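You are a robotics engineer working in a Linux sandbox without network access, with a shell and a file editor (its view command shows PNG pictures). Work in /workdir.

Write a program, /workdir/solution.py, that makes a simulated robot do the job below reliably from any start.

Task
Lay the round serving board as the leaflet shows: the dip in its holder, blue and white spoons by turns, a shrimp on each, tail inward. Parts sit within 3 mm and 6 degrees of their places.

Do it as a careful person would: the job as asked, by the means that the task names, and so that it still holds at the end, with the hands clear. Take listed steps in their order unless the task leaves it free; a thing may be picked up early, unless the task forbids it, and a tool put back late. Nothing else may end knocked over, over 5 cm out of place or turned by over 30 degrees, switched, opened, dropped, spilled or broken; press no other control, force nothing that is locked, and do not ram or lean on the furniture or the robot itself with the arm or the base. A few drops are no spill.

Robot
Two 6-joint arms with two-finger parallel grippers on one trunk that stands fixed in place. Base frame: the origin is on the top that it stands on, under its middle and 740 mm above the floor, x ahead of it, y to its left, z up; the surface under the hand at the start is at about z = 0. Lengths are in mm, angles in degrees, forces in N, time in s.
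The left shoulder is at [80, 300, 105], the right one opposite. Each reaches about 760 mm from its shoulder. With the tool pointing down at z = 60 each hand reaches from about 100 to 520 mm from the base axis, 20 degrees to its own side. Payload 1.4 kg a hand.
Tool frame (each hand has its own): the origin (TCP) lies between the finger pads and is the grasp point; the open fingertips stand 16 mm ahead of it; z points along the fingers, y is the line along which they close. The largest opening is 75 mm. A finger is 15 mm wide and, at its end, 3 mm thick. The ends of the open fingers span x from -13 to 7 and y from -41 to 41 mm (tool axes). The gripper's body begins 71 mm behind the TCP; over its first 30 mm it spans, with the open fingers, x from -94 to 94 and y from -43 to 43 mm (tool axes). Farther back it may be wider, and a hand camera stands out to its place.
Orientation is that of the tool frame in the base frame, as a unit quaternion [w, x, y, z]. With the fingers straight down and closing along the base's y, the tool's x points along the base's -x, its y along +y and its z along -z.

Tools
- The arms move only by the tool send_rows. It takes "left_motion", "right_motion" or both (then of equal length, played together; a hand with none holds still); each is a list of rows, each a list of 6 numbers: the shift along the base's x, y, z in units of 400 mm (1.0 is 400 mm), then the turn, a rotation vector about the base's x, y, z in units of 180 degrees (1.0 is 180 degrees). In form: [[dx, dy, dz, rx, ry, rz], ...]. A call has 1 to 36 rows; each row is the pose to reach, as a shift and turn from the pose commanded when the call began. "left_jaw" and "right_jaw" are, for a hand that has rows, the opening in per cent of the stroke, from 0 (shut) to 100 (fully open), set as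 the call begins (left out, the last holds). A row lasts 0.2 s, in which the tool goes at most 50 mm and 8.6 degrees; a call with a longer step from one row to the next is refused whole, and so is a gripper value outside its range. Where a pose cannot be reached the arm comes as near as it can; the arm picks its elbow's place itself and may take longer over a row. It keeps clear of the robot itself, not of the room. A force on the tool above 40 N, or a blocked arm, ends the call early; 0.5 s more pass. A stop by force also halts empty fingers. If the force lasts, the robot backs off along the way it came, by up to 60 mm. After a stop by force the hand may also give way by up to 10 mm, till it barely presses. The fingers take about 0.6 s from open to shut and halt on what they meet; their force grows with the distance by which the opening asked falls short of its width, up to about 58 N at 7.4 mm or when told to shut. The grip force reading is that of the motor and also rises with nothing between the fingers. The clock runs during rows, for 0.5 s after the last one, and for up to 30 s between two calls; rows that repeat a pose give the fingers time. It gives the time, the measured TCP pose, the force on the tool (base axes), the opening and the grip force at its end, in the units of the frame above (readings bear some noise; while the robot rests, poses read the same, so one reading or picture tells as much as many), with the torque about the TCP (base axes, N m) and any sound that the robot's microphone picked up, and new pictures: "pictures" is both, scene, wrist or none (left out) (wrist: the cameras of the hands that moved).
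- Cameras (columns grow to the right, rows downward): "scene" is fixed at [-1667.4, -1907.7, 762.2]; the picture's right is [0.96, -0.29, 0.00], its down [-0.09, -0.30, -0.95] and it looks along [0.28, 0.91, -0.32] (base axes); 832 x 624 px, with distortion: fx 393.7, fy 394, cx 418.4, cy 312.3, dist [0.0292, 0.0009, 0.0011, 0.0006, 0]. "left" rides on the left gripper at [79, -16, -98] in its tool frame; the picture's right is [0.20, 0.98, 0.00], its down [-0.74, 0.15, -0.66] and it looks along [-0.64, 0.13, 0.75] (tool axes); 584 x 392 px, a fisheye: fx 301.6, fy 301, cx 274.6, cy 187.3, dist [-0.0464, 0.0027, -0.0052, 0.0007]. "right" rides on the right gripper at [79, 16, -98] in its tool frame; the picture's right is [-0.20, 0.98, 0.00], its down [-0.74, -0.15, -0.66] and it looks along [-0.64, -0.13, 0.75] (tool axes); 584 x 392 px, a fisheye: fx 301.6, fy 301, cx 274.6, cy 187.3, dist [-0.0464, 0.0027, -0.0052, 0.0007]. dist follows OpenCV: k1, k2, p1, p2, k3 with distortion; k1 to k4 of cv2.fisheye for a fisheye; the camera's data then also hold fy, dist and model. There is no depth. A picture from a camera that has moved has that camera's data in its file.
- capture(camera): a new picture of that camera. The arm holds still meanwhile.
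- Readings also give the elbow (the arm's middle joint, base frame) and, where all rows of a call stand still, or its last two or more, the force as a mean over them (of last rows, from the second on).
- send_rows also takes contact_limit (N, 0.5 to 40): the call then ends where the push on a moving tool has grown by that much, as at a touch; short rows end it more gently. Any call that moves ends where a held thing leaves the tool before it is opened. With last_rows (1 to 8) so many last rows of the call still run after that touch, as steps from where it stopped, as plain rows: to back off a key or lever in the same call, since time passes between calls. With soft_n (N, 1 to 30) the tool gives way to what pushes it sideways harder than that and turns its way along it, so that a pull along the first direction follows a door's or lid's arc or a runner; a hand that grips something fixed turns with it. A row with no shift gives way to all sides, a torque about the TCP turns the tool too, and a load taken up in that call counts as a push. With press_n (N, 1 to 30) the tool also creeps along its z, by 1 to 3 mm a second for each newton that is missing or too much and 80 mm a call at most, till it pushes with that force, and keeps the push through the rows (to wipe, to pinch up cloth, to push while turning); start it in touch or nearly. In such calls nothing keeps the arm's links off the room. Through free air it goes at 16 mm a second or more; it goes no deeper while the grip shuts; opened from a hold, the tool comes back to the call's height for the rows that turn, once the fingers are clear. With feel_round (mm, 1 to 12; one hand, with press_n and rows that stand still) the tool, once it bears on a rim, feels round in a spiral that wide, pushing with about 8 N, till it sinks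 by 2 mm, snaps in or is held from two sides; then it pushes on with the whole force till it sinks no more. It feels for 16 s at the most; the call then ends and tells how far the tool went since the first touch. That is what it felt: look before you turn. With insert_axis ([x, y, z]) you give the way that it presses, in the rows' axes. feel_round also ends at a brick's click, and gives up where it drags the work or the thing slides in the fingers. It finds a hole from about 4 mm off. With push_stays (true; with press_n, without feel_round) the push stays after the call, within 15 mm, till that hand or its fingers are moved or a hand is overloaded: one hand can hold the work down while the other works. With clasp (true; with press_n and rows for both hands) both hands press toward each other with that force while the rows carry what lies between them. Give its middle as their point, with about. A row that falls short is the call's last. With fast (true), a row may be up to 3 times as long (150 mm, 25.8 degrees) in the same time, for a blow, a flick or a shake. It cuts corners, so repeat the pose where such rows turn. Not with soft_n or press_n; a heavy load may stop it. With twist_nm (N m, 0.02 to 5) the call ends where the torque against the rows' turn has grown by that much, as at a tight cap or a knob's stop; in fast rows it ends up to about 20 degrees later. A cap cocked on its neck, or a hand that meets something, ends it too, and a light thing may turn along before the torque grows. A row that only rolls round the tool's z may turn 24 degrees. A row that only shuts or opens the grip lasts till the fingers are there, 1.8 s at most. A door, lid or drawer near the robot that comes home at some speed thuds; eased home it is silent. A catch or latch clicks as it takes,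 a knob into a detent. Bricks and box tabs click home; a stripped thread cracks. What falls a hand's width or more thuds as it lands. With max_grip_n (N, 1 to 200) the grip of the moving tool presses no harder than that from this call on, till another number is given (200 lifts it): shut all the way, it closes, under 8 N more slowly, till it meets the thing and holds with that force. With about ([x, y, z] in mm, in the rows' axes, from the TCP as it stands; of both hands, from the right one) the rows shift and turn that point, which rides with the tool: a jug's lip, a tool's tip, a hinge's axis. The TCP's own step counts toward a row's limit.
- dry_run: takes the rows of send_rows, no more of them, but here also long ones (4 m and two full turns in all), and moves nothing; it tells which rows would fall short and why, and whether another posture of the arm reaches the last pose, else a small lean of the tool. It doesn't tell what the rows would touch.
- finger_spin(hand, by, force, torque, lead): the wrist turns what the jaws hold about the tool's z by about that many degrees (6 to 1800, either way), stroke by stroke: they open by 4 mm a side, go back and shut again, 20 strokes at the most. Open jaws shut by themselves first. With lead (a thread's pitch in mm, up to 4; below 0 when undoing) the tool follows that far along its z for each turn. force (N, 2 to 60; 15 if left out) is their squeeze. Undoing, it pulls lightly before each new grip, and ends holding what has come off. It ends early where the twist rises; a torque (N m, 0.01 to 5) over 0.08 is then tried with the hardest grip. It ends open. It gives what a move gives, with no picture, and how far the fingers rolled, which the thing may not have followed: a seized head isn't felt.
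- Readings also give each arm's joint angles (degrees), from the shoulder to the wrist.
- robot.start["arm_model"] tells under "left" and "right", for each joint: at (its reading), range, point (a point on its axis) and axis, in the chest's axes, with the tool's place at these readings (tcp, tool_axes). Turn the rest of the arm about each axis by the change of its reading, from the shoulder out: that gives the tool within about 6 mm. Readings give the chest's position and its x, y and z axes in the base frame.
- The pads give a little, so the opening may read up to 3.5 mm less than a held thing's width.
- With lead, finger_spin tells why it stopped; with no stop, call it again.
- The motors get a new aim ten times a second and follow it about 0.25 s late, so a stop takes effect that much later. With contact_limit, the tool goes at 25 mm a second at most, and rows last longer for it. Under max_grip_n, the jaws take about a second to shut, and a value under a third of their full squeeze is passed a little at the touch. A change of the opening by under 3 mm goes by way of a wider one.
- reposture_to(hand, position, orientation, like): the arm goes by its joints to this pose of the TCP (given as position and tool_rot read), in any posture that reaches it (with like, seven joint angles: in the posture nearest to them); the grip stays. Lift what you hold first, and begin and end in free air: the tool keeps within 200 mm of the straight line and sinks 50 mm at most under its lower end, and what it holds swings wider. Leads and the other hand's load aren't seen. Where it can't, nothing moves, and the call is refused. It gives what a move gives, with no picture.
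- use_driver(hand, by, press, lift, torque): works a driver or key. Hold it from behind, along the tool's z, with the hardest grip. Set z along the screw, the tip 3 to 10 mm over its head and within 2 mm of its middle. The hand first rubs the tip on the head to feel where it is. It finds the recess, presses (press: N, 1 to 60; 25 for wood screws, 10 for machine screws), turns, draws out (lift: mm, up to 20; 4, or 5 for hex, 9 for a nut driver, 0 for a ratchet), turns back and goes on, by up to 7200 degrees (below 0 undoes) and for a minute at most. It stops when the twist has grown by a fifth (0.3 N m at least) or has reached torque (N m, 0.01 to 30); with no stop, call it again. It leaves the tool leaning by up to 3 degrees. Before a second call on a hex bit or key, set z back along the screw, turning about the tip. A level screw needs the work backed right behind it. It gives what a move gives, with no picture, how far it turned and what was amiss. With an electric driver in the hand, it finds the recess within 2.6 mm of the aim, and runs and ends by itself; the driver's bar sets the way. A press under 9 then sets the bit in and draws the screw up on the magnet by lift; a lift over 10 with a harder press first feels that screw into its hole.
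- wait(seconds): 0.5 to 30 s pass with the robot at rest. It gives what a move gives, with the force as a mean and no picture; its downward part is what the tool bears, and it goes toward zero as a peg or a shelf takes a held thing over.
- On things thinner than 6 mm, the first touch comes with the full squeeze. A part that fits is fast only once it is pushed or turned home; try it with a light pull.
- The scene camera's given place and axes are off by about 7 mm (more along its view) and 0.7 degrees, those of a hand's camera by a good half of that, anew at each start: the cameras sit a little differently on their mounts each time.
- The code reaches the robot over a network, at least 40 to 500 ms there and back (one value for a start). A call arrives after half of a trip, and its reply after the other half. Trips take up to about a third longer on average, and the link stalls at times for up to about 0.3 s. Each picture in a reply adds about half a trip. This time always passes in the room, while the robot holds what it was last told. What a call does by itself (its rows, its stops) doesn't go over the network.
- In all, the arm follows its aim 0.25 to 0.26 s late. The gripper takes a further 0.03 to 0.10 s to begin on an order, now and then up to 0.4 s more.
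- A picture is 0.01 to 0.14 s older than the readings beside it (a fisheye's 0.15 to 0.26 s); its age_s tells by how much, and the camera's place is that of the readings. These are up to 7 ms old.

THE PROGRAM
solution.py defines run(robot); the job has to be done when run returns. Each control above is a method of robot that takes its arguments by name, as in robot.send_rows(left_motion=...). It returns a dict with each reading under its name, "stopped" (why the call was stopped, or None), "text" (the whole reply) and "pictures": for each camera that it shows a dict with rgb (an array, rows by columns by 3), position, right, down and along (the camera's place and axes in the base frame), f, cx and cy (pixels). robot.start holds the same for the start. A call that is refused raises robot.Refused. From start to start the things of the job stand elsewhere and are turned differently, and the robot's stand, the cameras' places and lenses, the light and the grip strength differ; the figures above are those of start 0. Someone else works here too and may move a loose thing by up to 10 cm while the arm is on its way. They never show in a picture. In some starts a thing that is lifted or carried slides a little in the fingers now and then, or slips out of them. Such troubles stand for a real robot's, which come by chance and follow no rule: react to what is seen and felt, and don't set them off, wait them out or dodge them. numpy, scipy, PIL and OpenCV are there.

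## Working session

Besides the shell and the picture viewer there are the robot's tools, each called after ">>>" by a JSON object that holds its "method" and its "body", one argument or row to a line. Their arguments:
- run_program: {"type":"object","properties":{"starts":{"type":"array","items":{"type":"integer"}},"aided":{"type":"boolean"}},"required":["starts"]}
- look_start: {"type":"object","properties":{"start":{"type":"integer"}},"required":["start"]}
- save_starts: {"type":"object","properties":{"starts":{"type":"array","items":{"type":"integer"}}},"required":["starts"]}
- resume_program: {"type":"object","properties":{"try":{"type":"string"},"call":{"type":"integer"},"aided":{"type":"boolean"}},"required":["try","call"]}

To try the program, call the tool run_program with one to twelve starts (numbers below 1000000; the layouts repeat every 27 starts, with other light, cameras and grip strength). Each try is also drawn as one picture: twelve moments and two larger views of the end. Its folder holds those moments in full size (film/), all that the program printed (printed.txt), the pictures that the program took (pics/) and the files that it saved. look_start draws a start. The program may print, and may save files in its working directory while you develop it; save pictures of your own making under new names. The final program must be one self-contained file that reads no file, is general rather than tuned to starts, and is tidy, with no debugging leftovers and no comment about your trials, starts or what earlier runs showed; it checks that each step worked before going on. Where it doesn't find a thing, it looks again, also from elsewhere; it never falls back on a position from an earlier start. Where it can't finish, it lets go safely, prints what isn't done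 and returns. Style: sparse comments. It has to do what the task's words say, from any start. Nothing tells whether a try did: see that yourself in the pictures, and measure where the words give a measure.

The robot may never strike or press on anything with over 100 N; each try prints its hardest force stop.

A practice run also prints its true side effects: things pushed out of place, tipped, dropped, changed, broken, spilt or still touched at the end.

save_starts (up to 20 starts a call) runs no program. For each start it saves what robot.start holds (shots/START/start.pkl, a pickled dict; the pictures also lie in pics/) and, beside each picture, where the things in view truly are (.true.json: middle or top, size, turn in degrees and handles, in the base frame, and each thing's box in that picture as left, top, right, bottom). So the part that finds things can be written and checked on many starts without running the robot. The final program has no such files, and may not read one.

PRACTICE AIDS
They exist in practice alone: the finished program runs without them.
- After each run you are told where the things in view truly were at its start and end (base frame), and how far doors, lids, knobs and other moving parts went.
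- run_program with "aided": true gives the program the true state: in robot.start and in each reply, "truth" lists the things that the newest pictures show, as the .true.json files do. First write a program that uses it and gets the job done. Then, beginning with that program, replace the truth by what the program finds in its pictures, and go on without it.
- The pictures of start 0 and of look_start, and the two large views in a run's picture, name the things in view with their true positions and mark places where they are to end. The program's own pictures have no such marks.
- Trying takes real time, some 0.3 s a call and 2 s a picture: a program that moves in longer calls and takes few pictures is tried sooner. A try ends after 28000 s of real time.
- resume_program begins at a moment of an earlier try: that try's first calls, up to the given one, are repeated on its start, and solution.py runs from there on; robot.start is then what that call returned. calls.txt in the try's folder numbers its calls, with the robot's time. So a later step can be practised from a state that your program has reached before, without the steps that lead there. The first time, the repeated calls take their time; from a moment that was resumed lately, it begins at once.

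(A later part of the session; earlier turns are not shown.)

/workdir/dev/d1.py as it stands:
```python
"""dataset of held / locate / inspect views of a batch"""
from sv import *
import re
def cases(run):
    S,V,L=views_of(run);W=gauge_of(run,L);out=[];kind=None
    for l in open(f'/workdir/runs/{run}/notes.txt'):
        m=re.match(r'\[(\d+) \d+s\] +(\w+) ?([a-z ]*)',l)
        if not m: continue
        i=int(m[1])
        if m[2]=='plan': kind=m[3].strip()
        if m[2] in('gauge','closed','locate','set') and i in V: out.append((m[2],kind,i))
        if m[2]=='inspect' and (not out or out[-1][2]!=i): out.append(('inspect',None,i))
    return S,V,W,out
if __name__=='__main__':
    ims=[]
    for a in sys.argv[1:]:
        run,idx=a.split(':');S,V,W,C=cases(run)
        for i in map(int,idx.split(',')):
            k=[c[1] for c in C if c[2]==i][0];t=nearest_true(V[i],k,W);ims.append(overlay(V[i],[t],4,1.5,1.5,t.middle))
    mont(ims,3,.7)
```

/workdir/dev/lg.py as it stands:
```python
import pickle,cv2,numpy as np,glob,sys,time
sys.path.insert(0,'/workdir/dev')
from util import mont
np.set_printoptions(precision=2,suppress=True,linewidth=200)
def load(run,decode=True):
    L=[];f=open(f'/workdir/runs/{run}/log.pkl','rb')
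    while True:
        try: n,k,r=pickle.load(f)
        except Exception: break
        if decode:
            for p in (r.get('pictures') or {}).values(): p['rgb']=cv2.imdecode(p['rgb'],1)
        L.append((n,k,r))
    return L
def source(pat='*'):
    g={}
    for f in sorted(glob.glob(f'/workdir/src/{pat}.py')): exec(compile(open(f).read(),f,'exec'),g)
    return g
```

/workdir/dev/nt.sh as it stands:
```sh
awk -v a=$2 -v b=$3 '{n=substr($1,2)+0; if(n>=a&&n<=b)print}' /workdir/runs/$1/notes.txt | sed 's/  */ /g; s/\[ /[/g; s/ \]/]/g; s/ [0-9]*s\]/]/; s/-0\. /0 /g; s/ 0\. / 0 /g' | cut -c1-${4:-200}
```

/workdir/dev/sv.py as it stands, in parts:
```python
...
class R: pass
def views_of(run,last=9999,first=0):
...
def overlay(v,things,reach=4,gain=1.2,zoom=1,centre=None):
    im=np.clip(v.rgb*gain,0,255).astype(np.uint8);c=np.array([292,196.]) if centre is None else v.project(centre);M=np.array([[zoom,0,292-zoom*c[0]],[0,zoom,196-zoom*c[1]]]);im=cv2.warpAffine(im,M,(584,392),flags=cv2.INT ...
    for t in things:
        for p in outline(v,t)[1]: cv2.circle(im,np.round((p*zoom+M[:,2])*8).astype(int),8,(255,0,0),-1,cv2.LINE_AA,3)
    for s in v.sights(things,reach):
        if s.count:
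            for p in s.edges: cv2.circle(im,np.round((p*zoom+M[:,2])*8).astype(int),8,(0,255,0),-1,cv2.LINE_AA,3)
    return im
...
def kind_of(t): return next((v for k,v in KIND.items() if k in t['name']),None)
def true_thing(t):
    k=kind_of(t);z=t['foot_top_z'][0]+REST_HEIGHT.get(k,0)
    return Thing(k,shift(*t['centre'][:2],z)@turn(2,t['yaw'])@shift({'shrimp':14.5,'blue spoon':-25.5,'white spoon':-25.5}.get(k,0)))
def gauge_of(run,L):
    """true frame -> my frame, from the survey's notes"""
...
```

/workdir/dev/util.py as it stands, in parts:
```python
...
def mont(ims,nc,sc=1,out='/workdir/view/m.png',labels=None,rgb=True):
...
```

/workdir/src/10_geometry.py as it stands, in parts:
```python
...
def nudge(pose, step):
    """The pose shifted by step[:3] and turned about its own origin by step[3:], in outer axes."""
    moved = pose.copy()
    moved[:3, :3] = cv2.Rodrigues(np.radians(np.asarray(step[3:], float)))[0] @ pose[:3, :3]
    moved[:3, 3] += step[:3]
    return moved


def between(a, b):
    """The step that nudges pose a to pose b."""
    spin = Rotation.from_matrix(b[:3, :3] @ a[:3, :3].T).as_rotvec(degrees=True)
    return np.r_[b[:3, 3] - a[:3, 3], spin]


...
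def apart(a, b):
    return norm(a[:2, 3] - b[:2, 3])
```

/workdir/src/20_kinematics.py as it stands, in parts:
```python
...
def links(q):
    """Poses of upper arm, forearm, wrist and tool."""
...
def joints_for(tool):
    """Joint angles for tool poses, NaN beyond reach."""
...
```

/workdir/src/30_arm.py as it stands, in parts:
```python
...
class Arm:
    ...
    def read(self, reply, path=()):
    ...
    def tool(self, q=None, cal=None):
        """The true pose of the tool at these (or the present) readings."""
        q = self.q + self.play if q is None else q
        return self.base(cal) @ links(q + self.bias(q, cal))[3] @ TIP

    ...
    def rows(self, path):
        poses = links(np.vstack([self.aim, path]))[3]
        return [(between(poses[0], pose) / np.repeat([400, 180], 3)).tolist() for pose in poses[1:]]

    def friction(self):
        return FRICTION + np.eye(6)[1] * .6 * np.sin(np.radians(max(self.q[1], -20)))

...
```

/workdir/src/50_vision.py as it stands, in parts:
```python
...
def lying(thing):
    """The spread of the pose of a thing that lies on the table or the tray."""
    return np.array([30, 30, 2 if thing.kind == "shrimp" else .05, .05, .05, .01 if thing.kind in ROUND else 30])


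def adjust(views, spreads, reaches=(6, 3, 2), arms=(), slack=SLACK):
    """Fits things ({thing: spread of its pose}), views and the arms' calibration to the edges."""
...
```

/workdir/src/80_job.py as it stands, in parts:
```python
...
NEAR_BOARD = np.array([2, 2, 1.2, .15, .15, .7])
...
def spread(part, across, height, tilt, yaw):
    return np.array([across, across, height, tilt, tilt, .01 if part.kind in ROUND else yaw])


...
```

```bash
cd /workdir && sh dev/nt.sh 020_start5 190 760 150 | grep -E "plan|set|deliver|TROU" | cut -c1-120; sh dev/nt.sh 020_start7 320 545 150 | grep -E "set|plan white|inspect white spoon 1" | cut -c1-130
```

```text
[196] set 0.68 [0.6 0.1 0.1 0 0.1 0.] | err [0.6 0.1 -0.4] yaw 0.0 true tilt 0 z [28.0, 69.0]
[204] plan blue spoon [261.3 524.1 0.] seat 1 [1.8 inf]
[214] deliver 1 [283.4 326.5 17.] [-4.2 -7. 40.2 53.2 -0.5 77.8]
[232] set 0.91 [-0.7 0 -0.1 0.1 0 1.] | err [-1.3 -0.3 -0.1] yaw -0.0 true tilt 0 z [17.0, 51.0]
[232] plan blue spoon [81.9 448.3 -0.] seat 3 [1.8 inf]
[244] deliver 3 [217. 170.3 17.] [-24.6 -5.3 40.5 55.2 -7.3 -62.1]
[264] set 0.94 [-1.5 0.1 -0.1 0 0 0.2] | err [1.5 -1.1 -0.] yaw -0.8 true tilt 0 z [17.0, 51.0]
[264] plan blue spoon [334.8 482.2 0.1] seat 5 [1.9 inf]
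[276] deliver 5 [385.5 190.9 17.] [-20.1 26.1 1.1 59. -0.1 2.8]
[292] set 0.96 [0.9 0.4 -0.1 0 0.1 -0.5] | err [0.8 2. -0.2] yaw -0.5 true tilt 0 z [17.0, 51.0]
[301] plan white spoon [268.5 614.6 0.] seat 0 [1.9 inf]
[315] deliver 0 [373.8 288.2 17.] [1.5 18. 12.4 55.9 -0.6 -35.3]
[329] set 0.96 [-0.9 0.2 -0.2 -0.1 0.1 0.3] | err [0 1.7 -0.3] yaw -0.7 true tilt 0 z [17.0, 51.0]
[329] plan white spoon [106.5 650.4 -0.] seat 4 [1.9 inf]
[341] deliver 4 [307.4 132. 17.] [-41.2 14.5 17.3 54.6 -0.1 42.]
[345] TROUBLE the white spoon has slid in the fingers
[346] deliver 4 [307.4 132. 17.] [-27. -7.5 41. 30.4 -25. 50.1]
[360] set 0.04 [0.1 0.4 0 0 0 -0.3] | err [-4.2 15.5 2.] yaw 10.7 true tilt 45 z [-24.0, 88.0]
[396] plan dip [298.3 228.5 27.1] seat 0 [0.7 4.3]
[406] deliver 0 [295.5 229.4 28.] [-34.6 -11.2 38.3 55.6 9.1 93.3]
[436] set 0.67 [0.7 0.3 0 -0.1 0.1 -0.] | err [0.8 0.3 -0.5] yaw 0.0 true tilt 0 z [28.0, 69.0]
[475] plan blue spoon [214.3 170.2 16.7] seat 3 [2.4 4.2]
[493] deliver 3 [216.9 170.5 17.] [-23.9 -5.2 40. 55.9 -8.1 -62.5]
[505] set 0.95 [-0.4 -0.6 -0.1 0 0 1.] | err [1.1 -1.3 -0.] yaw 0.0 true tilt 0 z [17.0, 51.0]
[546] plan white spoon [485.2 731. 0.] seat 2 [inf inf]
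[560] deliver None [277.8 673.9 0.] [66.9 17.9 20.2 18.3 -27.4 41.7]
[599] plan white spoon [277.8 672. 0.] seat 2 [2.3 inf]
[602] TROUBLE the white spoon is not where it was
[632] plan white spoon [271.7 594.5 0.] seat 2 [2.3 inf]
[643] deliver None [277.8 673.9 0.] [71.2 39.5 -12.3 60.6 -15.9 -84.4]
[680] plan white spoon [278.4 674.8 0.] seat 2 [2.3 inf]
[694] deliver 2 [205.2 267.6 17.] [-17.6 0 38.6 63.1 1.2 5.]
[710] set 0.96 [-1.3 -0.3 -0.2 0 0.1 -0.3] | err [-0.1 -1. -0.1] yaw -0.3 true tilt 0 z [17.0, 51.0]
[734] TROUBLE a white spoon is not to be seen
[754] TROUBLE a white spoon is not to be seen
[321] set 0.95 [0.2 -0.3 0 0 -0.1 -0.3] | err [-0.1 -0.3 -0.] yaw 0.7 true tilt 0 z [27.0, 56.0]
[343] set 0.93 [-1.6 1.2 0 0 0 0.2] | err [0.3 0.4 0.] yaw 0.2 true tilt 0 z [27.0, 56.0]
[365] set 0.92 [-0.1 -1.3 0 0 0. 0.4] | err [-2. 1. -0.] yaw 0.4 true tilt 0 z [27.0, 56.0]
[387] set 0.91 [-2. 1.2 0 0 0. -1.3] | err [-1.4 0.7 -0.] yaw 0.7 true tilt 0 z [27.0, 56.0]
[421] set 0.77 [-1.3 0.7 -0.1 0.1 0 0.] | err [-1. 0.6 -0.1] yaw 1.0 true tilt 0 z [27.0, 56.0]
[445] set 0.8 [-0.1 0.4 0 0 0. 3.7] | err [-0.6 -0.7 -0.] yaw 0.7 true tilt 0 z [27.0, 56.0]
[453] inspect white spoon 1 0.9 [0.2 1.8 -0.4 -0.5 1.3 0.1] | err [-1.9 0 -1.] yaw 0.1 true tilt 0 z [17.0, 51.0]
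[477] set 0.73 [-0.1 -0.1 0 0.1 0 0.2] | err [0.8 0.3 -0.1] yaw 0.2 true tilt 0 z [17.0, 51.0]
[485] inspect white spoon 1 0.96 [-0.3 2.7 0.7 0.2 1.1 0.3] | err [-2.3 -0.6 0.2] yaw 0.3 true tilt 0 z [17.0, 51.0]
[515] set 0.67 [0. -0.4 0 0. 0 0.] | err [-1. -0.4 -0.5] yaw 0.0 true tilt 0 z [28.0, 69.0]
[524] plan white spoon [265. -276.9 17.7] seat 1 [8.3 2.3]
```

```bash
cd /workdir/dev && ls ../runs/020_start7 && cat > d3.py <<'E'
from d1 import *
def setup(V,W,i,n=4):
    views=[V[k] for k in sorted(V) if 0<k<=i][-n:];T={}
    for v in views:
        for t in v.truth:
            if kind_of(t): T[(t['name'],)+tuple(np.round(np.array(t['centre'])/1).astype(int))]=t
    T=[true_thing(t) for t in T.values()]
    for t in T: t.pose=W@t.pose;t.true=t.pose
    B=[t for t in T if t.kind=='board'][0]
    for t in T:
        if t.kind!='board' and apart(t.pose,B.pose)<135 and not any(r.kind==t.kind and apart(r.pose,t.pose)<5 for r in B.riders): B.riders.append(t)
    return views,B
if __name__=='__main__':
    run,i=sys.argv[1],int(sys.argv[2]);S,V,L=views_of(run,i,i-12);W=gauge_of(run,L)
    views,B=setup(V,W,i);adjust(views,{B:lying(B)},(8,4,2))
    s=adjust(views,{B:NEAR_BOARD}|{p:spread(p,1.5,.2,.2,4) for p in B.riders},(5,3,2))
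    print([(round(x.share,2),round(x.quality,2)) for x in s if x.thing is B])
    mont([overlay(v,[B]+B.riders,3,1.3) for v in views],2,1)
E
python d3.py 020_start7 485
```

```text
cal.pkl
calls.txt
film
film.png
log.pkl
notes.txt
pics
printed.txt
solution.py
[(np.float64(0.13), np.float64(0.83)), (np.float64(0.14), np.float64(0.94)), (np.float64(0.12), np.float64(0.75)), (np.float64(0.12), np.float64(0.84))]
```

View /workdir/view/m.png

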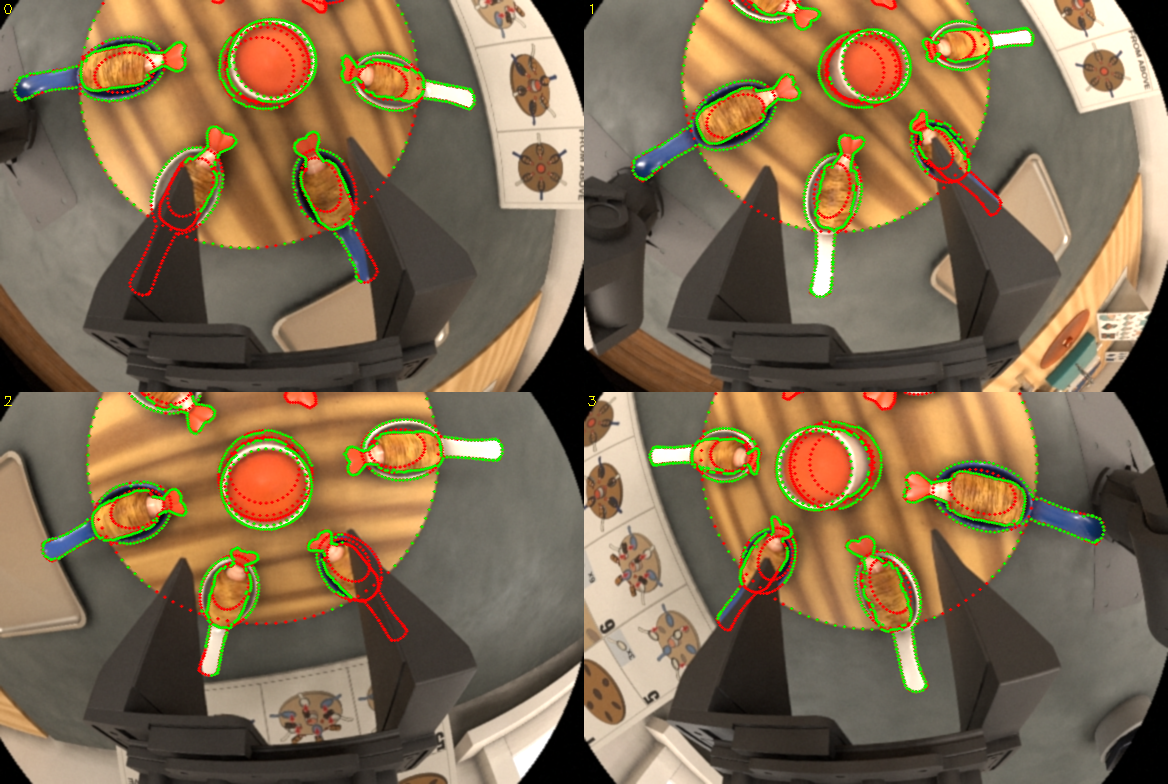

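```bash
cd /workdir/dev && cat > s8.py <<'E'
from sv import *
for run in sys.argv[1:]:
    L=load(run,False);r=R();r.start=L[0][2];arms=[Arm(r,s) for s in('left','right')];E={a:[] for a in arms}
    for i,(n,k,rep) in enumerate(L[1:],1):
        if 'out of reach' in rep['text']: print(run,i,rep['text'].split('out of reach')[1].split('\n')[0][30:]);break
        for a in arms:
            if a.side+'_motion' in k:
                P=links(a.aim)[3];rows=joints_for(np.array([nudge(P,np.array(x)*np.repeat([400,180],3)) for x in k[a.side+'_motion']]))
                q=a.q.copy();a.read(rep,rows);a.aim=a.q.copy() if rep['stopped'] else rows[-1]
                if len(rows)>5 and not rep['stopped'] and a.tool()[2,3]>70:
                    f=a.friction()*.75
                    for x in rows: q=np.clip(q,x-f,x+f)
                    E[a].append(between(links(q)[3],links(a.q)[3]))
    for a in arms:
        e=np.array(E[a]);print(run,a.side[0],len(e),'first',e[:12].mean(0),'rest',e[12:].mean(0),'sd',e.std(0))
E
python s8.py 020_start{0,3,5,7,8,12} | sed 's/  */ /g'
```

```text
020_start0 l 57 first [ 0.58 0.19 -0.35 -0.02 0.06 0.04] rest [ 0.01 0.56 -1.12 0.07 0.06 -0.05] sd [0.77 0.8 1.2 0.19 0.23 0.24]
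020_start0 r 68 first [-0.19 -0.37 -0.33 -0.03 0.03 -0.02] rest [-0.06 -0.22 -0.91 -0.08 0.14 -0.03] sd [0.96 0.96 1.38 0.23 0.24 0.26]
020_start3 503 can: row 2 (row 2: the arm would meet the other arm; short by 11.0 mm and 0.0 degrees)
020_start3 l 94 first [ 0.12 0.28 -0.03 0.12 0.05 -0.12] rest [-0.32 -0.12 -1.53 0.06 0.28 -0.07] sd [1.05 1.02 1.65 0.28 0.27 0.19]
020_start3 r 17 first [ 0.45 0.56 -0.05 -0. -0.02 0.03] rest [ 0.24 -0.69 -1.31 -0.16 0.05 -0.01] sd [0.73 1.18 1.04 0.25 0.16 0.25]
020_start5 l 199 first [ 0.19 0.17 -0.39 -0.17 0.03 0.04] rest [ 0.19 0.13 -1.11 -0.02 0.13 0.01] sd [1.17 1.24 1.88 0.3 0.27 0.26]
020_start5 r 34 first [ 0.32 -0.59 -0.14 0.01 -0.03 -0.03] rest [ 0.28 -0.6 -1.24 -0.14 0.05 0.06] sd [1.25 1.17 2.04 0.32 0.28 0.25]
020_start7 l 16 first [ 0.17 0.29 -0.58 -0.1 0.04 0.06] rest [ 0.31 1.21 -0.5 -0.04 0.24 0.72] sd [0.87 0.92 1.37 0.28 0.52 0.49]
020_start7 r 134 first [ 0.26 0.47 -0.06 0.01 -0.03 -0.09] rest [-0.69 0.34 -1.52 0.05 0.19 -0.05] sd [0.98 1.07 1.69 0.29 0.23 0.17]
020_start8 292 can: row 8 (row 8: the arm would meet the robot's body; short by 13.0 mm and 2.0 degrees)
020_start8 l 16 first [-0.13 -0.27 -0.18 -0.11 0.03 0.05] rest [ 0.39 0.18 -0.83 0. 0.19 -0.02] sd [0.82 1. 0.87 0.23 0.21 0.18]
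020_start8 r 70 first [ 0.13 -0.08 -0.71 -0.02 0.01 0.07] rest [-0.14 0.32 -2.03 0.04 0.31 0. ] sd [0.83 0.85 1.79 0.36 0.28 0.21]
020_start12 l 76 first [-0.14 -0.44 -0.15 -0.05 0.07 0.04] rest [-0.01 0.15 -0.86 0.11 0.11 -0.03] sd [1.2 0.97 1.56 0.24 0.26 0.22]
020_start12 r 59 first [ 0.09 -0.27 -0.06 -0.11 0.02 0.02] rest [ 0.18 -0.08 -1.06 -0.08 0.12 -0.09] sd [1.15 0.99 1.12 0.25 0.24 0.21]
```

```bash
cd /workdir; wc -l src/*; cat src/80_job*
```

```text
   97 src/10_geometry.py
   89 src/20_kinematics.py
  148 src/30_arm.py
  107 src/40_shapes.py
  393 src/50_vision.py
  185 src/60_plan.py
  193 src/70_scene.py
  363 src/80_job.py
 1575 total
# The job

NEAR_BOARD = np.array([2, 2, 1.2, .15, .15, .7])
SPOON_RIM = SEAT_FLOOR + 19.5
# Offsets, along and across the fingers, that are tried where a part stands on a rim.
FEELERS = [(0, 0), (-1.6, 0), (1.6, 0), (0, 1.5), (0, -1.5), (-3.2, 0), (3.2, 0)]


def seat_pose(kind, seat):
    """A part's place, in the frame of the board."""
    if kind in ROUND:
        return shift(z=SEAT_FLOOR + 11 * (kind == "dip"))
    return turn(2, 60 * seat) @ shift(SEAT_RING, 0, SEAT_FLOOR + 23.5 * (kind == "shrimp"))


def spread(part, across, height, tilt, yaw):
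    return np.array([across, across, height, tilt, tilt, .01 if part.kind in ROUND else yaw])


def miss_of(kind, pose, target):
    if kind in ROUND:
        target = target @ turn(2, yaw_of(pose) - yaw_of(target))
    return between(pose, target)


class Job(Scene):
    def __init__(self, robot):
        super().__init__(robot)
        self.robot = robot
        self.first_blue = 0
        self.arm, self.load, self.held, self.source = self.arms[0], None, None, None
        self.seat, self.in_doubt, self.last_seen, self.redone = None, False, {}, []

    # Planning

    def goal(self, kind, seat):
        return self.board.pose @ seat_pose(kind, seat)

    def vacant(self, kind):
        seats = range(1 if kind in ROUND else 6)
        if "spoon" in kind:
            seats = seats[(self.first_blue + (kind == "white spoon")) % 2::2]
        return [seat for seat in seats if all(part.seat != seat for part in self.of(kind))]

    def beneath(self, pose):
        return [part for part in self.parts if apart(part.pose, pose) < 15]

    def efforts(self, kind, pose, opening, askew=False):
        """The cost of holding a part at this pose, for each arm and grip."""
        space = self.space(*self.beneath(pose))
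        grips, awkward = grasps(kind, askew)
        return np.array([stances(space, arm, kind, pose, grips, opening)[1] for arm in self.arms]) + awkward / 2

    def transfers(self, kind, parts, seats):
        """The cost of a transfer in one go, for each part, seat, arm and grip."""
        take = np.array([self.efforts(kind, part.pose, gape(kind)) for part in parts])
        return take[:, None] + [self.efforts(kind, self.goal(kind, seat), WIDTH[kind] + 8) for seat in seats]

    def choose_colours(self):
        blue, white = (np.minimum(self.transfers(kind, self.of(kind), range(6)).min((2, 3)), 30)
                       for kind in ("blue spoon", "white spoon"))
        self.first_blue = min((0, 1), key=lambda first: sum(
            cost[linear_sum_assignment(cost)].sum() for cost in (blue[:, first::2], white[:, 1 - first::2])))

    def plan(self, kind):
        """The next part to move, its seat, and the arm, grip and opening to take it with."""
        parts, seats = [part for part in self.of(kind) if part.seat is None], self.vacant(kind)
        if not parts:
            raise Trouble(f"a {kind} is not to be seen")
        costs = self.transfers(kind, parts, seats)
        ways = np.array([[apart(part.pose, self.goal(kind, seat)) for seat in seats] for part in parts])
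        best = np.minimum(costs.min((2, 3)), 30) + np.sqrt(ways) / 5
        i, j = min(zip(*linear_sum_assignment(best)), key=lambda pair: (
            apart(parts[pair[0]].pose, self.board.pose) > BOARD_RADIUS, best[pair]))
        note('plan', kind, parts[i].pose[:3, 3], 'seat', seats[j], costs[i, j].min(1))
        if costs[i, j].min() < np.inf:
            a, g = np.unravel_index(costs[i, j].argmin(), costs.shape[2:])
            return parts[i], seats[j], self.arms[a], grasps(kind)[0][g], gape(kind)
        for askew in (False, True):
            options = []
            for arm, cost in zip(self.arms, self.efforts(kind, parts[i].pose, gape(kind, askew), askew)):
                at = np.argsort(cost)[:min(8, np.isfinite(cost).sum())]
                if len(at):
                    options += [(*relay, arm) for relay in self.relays(parts[i], seats[j], arm, grasps(kind, askew)[0][at], cost[at])]
            if options:
                _, _, grip, arm = min(options, key=lambda option: option[0])
                return parts[i], seats[j], arm, grip, gape(kind, askew)
        raise Trouble(f"no hand can take the {kind}")

    def relays(self, part, seat, arm, grips, costs):
        """Free spots where the arm can put the part down, to be taken anew: cost, pose, grip."""
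        kind, space = part.kind, self.space(part)
        x, y, heading = np.random.default_rng(0).uniform((30, -480, 0), (540, 480, 360), (6000, 3)).T
        poses = shift(x, y + arm.foot[1, 3], REST_HEIGHT.get(kind, 0)) @ turn(2, heading)
        points = apply(poses, skin(kind)[::12])
        i, j = np.moveaxis(np.round((points - TABLE[0, 0]) / CELL).astype(int), -1, 0)[:2]
        free = cv2.erode(self.bare, np.ones((7, 7)))[i, j].min(1) > .5
        free[free] = space.tree.query(points[free], distance_upper_bound=20)[0].min(1) > 18
        onward = self.efforts(kind, self.goal(kind, seat), WIDTH[kind] + 8) + grasps(kind)[1] / 2
        options = []
        for pose in poses[free][:1200]:
            first = stances(space, arm, kind, pose, grips, gape(kind))[1] + costs
            if first.min() < np.inf:
                cost = min((stances(space, taker, kind, pose, grasps(kind)[0][put < np.inf], gape(kind))[1]
                            + put[put < np.inf]).min(initial=np.inf) for taker, put in zip(self.arms, onward))
                if cost < np.inf:
                    options.append((first.min() + cost + apart(pose, part.pose) / 300, pose, grips[first.argmin()]))
            if len(options) == 20:
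                break
        return options

    # Taking

    def forget(self, part):
        self.parts.remove(part)
        self.last_seen[part.kind] = part.middle * (1, 1, 0) + (0, 0, 15)
        self.unseat(part)

    def unseat(self, part):
        part.seat = None
        if part in self.board.riders:
            self.board.riders.remove(part)

    def locate(self, part, home, views):
        """Corrects the pose of a lying part by a new picture."""
        views.append(self.look(self.arm))
        play, before = spread(part, 5, 1.5, .2, 4), part.pose
        score = agreement(track(views, part, home, play, (10, 5, 3, 2)), part)
        if score < .55 and len(views) > 1:
            del views[:-1]
            score = agreement(track(views, part, home, play, (14, 8, 4, 2)), part)
        note(' locate', len(views), score, between(before, part.pose), part)
        if score < .4:
            part.pose = home
            self.forget(part)
            raise Trouble(f"the {part.kind} is not where it was")

    def fetch(self, part, arm, grip, opening):
        kind, self.arm = part.kind, arm
        tool = stances(self.space(*self.beneath(part.pose)), arm, kind, part.pose, grip[None], opening)[0][0]
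        home, views = tool @ inv(grip), []
        note(' fetch', arm.side, Rotation.from_matrix((grip @ DOWN)[:3, :3]).as_euler('ZXY', degrees=True), arm.solve(tool))
        self.travel(arm, arm.solve(raised(arm, tool)), opening=opening)
        self.locate(part, home, views)
        for rise, tolerance in ((25, (3.5, 8, 4)), (0, (2, 1.3, 2.5))):
            arm.glide(raised(arm, part.pose @ grip, rise))
            for attempt in itertools.count():
                self.locate(part, home, views)
                miss = between(arm.tool() @ inv(grip), raised(arm, part.pose @ grip, rise) @ inv(grip))
                note('  miss', rise, miss)
                if np.divide([norm(miss[:2]), abs(miss[2]), norm(miss[3:])], tolerance).max() < 1 + attempt / 7:
                    break
                if attempt == 7:
                    self.forget(part)
                    raise Trouble(f"the fingers do not get to the {kind}")
                arm.correct(inv(grip), miss)
        arm.set_jaws(0, max_grip_n=4.5 if kind == "shrimp" else 20)
        view = self.look(arm)
        self.unseat(part)
        self.load, self.source = part, home
        play = np.r_[.7, spread(part, 3, .3, .7, 4)[1:]]
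        sights = adjust([view], {part: play}, (10, 5, 3, 2), slack=RIGID)
        self.held = inv(view.tool) @ part.pose
        note(' closed', arm.opening, agreement(sights, part), between(np.eye(4), grip @ self.held), part)
        self.check_grip()
        lift(arm, DEPTH[kind])
        self.gauge()

    def check_grip(self):
        if self.arm.opening < WIDTH[self.load.kind] / 2:
            part, self.load = self.load, None
            part.pose = self.arm.tool() @ self.held
            self.forget(part)
            raise Trouble(f"the {part.kind} is not in the fingers")

    def gauge(self):
        """Measures the part in the fingers. Returns the view of all else."""
        part, view = self.load, self.look(self.arm)
        self.check_grip()
        part.pose = expected = view.tool @ self.held
        steady = agreement(view.sights([part], 2), part)

        def fit(sag, swing):
            part.pose = shift(z=-sag) @ view.tool @ shift(z=8) @ turn(1, swing) @ shift(z=-8) @ self.held
            sights = adjust([view], {part: spread(part, 1.5, 2.5, 5, 2)}, (10, 5, 3, 2), slack=RIGID)
            return agreement(sights, part), inv(view.tool) @ part.pose

        score, held = fit(0, 0)
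        if max(score, steady) < .6:
            score, held = max((fit(sag, swing) for sag in (0, 5) for swing in range(-60, 61, 10)), key=lambda f: f[0])
        note(' gauge', self.arm.opening, steady, score, between(expected, view.tool @ held))
        if score > max(steady + .15, .5):
            self.held = held
        part.pose = view.tool @ self.held
        view.hide(part)
        return view

    # Setting down

    def deliver(self):
        """Takes the load to its seat or, where this grip won't do for that, to a free spot."""
        arm, part, seat = self.arm, self.load, self.seat
        kind, grip = part.kind, inv(self.held)[None]
        target = self.goal(kind, seat)
        tool, cost = stances(self.space(part, *self.beneath(target)), arm, kind, target, grip, arm.opening + 4)
        self.tries += 1
        if cost[0] == np.inf or arm.opening > WIDTH[kind] + 2 or self.tries > 2:
            relays = self.relays(part, seat, arm, grip, 0)
            seat, target = None, min(relays, key=lambda relay: relay[0], default=(0, self.source))[1]
            tool, _ = stances(self.space(part), arm, kind, target, grip, arm.opening + 4)
        note(' deliver', seat, target[:3, 3], arm.solve(tool[0]))
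        self.travel(arm, arm.solve(raised(arm, tool[0])), [part], apply(self.held, skin(kind)[::10]))
        # The arm's own errors at this posture are put on a copy of the board.
        board, views = copy.deepcopy(self.board), []
        place = inv(board.pose) @ target
        support = next((thing for thing in board.riders if apart(thing.pose, target) < 15), None)

        def miss(share=1.0):
            views.append(self.gauge())
            if seat is not None:
                sights = track(views, board, self.board.pose, NEAR_BOARD)
                note('  board', agreement(sights, board), agreement(sights, *board.riders), between(self.board.pose, board.pose), (part, board))
                if len(views) == 1 and agreement(sights, board, *board.riders) < .25:
                    self.in_doubt = True
                    raise Trouble("the board is not where it was")
            aim = board.pose @ place
            if support is not None:
                aim = shift(*share * (support.pose - aim)[:2, 3]) @ aim
            if kind == "shrimp" and seat is not None:
                # The fingers open above the spoon's rim, lest they jam in its bowl.
                tips = apply(place @ inv(self.held), finger_shape(arm.opening + 4)[0][1] * [[(1, 1, 1)], [(1, -1, 1)]])
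                aim = shift(z=max(.8, SPOON_RIM + 1.5 - tips[..., 2].min())) @ aim
            return miss_of(kind, part.pose, aim)

        try:
            self.lower(miss, 0 if seat is None else DEPTH[kind], 6 if seat is None else 1)
        finally:
            part.hidden_below = -np.inf
        self.release()
        part.pose = level(part.pose, target[2, 3])
        if seat is not None:
            view = self.look(arm)
            seen = copy.deepcopy(view.free)
            view.hide(part)
            track(views[:1] + [view], board, self.board.pose, NEAR_BOARD)
            view.free, view.slack = seen, np.zeros(6)
            view.update()
            part.pose = board.pose @ level(inv(board.pose) @ part.pose, place[2, 3])
            score = agreement(adjust([view], {part: spread(part, 1, .3, .3, 3)}, (6, 3, 2), slack=RIGID), part)
            note(' set', score, miss_of(kind, board.pose @ place, part.pose), (part, board))
            part.pose, part.seat = self.board.pose @ inv(board.pose) @ part.pose, seat
            self.board.riders.append(part)
            self.in_doubt = score < .55

    def lower(self, miss, depth, ease):
        """Lines the load up above its hollow and lowers it in short steps, measuring after each."""
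        arm, part = self.arm, self.load
        for along, across in FEELERS:
            offset = np.r_[arm.tool()[:2, :2] @ (along, across), 0, 0, 0, 0]
            step = miss()
            floor = part.pose[2, 3] + step[2]
            part.hidden_below = floor + depth if depth else -np.inf
            arm.glide(nudge(part.pose, step + offset + np.eye(6)[2] * (depth + 5)) @ inv(self.held))
            asked = last = np.inf
            for attempt in range(18):
                step = miss(np.interp(last, (6, 16), (.4, 1))) + offset
                aside, height = norm(step[:2]), -step[2]
                note('  miss', step)
                if aside > 10 or norm(step[3:]) > 8:
                    raise Trouble(f"the {part.kind} has slid in the fingers")
                stalled = asked < -1.5 and last - height < -asked / 4
                error = max(aside / .7, abs(step[5]) / 1.2) / (ease + (attempt / 10)**2)
                if (height < 1.2 or stalled and height < 3.2) and error < (2 if depth else 1):
                    return
                if stalled and height >= 3.2 and depth:
                    break
                if error > 1.3 and height > depth - 1 and depth:
                    step[2] += depth + 2
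                step[2] = max(step[2], -7)
                asked, last = step[2], height
                arm.correct(self.held, step)
            else:
                break
        raise Trouble(f"the {part.kind} does not go into its place")

    def release(self):
        arm, self.load, self.tries = self.arm, None, 0
        width = arm.opening
        arm.set_jaws(width + 7)
        if arm.opening < width + 4.5:
            note(' jam', arm.opening)
            arm.set_jaws((arm.opening + width) / 2)
            arm.glide(raised(arm, arm.tool(), 5))
        arm.set_jaws(width + 16)
        lift(arm)

    # Checking

    def inspect(self):
        """Looks at the board from several sides. Parts that sit badly count as loose again."""
        board = self.board
        arm = min(self.arms, key=lambda arm: apart(arm.foot, board.pose) - 120 * (arm is self.arm))
        views = self.look_at(arm, board.middle, 230, 4)
        board.move(level(board.pose, 0))
        adjust(views, {board: lying(board)}, (8, 4, 2))
        sights = adjust(views, {board: NEAR_BOARD} | {part: spread(part, 3, 2, 4, 5) for part in board.riders}, (5, 3, 2))
        board.move(level(board.pose, 0))
        self.in_doubt = False
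        for part in list(board.riders):
            miss = miss_of(part.kind, inv(self.goal(part.kind, part.seat)) @ part.pose, np.eye(4))
            note('inspect', part.kind, part.seat, agreement(sights, part), -miss, (part, board))
            error = max(norm(miss[:2]) / 2.5, abs(miss[2]) / 2.7, norm(miss[3:5]) / 6, abs(miss[5]) / 4.5)
            if agreement(sights, part) < .45:
                self.forget(part)
            elif error > 1 + .15 * self.redone.count((part.kind, part.seat)):
                self.redone.append((part.kind, part.seat))
                self.unseat(part)

    def back_off(self):
        for arm in self.arms:
            if arm.tool()[2, 3] < 100:
                if self.load is None and arm.opening < 15:
                    arm.set_jaws(30)
                lift(arm)

    def due(self):
        return next((kind for kind in PARTS if self.vacant(kind)), None)

    def work(self):
        self.survey()
        self.choose_colours()
        stage, troubles = self.due(), 0
        for _ in range(70):
            try:
                if self.load is not None:
                    self.check_grip()
                    self.deliver()
                elif self.due() != stage or self.in_doubt:
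                    self.inspect()
                    stage = self.due()
                elif stage is None:
                    return
                else:
                    for lost in PARTS:
                        if len(self.of(lost)) < PARTS[lost]:
                            self.search(lost, self.last_seen.get(lost, self.board.middle), [])
                    part, self.seat, arm, grip, opening = self.plan(stage)
                    self.tries = 0
                    self.fetch(part, arm, grip, opening)
            except (Trouble, self.robot.Refused) as trouble:
                note('TROUBLE', str(trouble))
                troubles += 1
                if troubles > 5:
                    raise
                self.back_off()


def run(robot):
    job = Job(robot)
    job.work()
    job.travel(job.arm, parked(job.arm))
```

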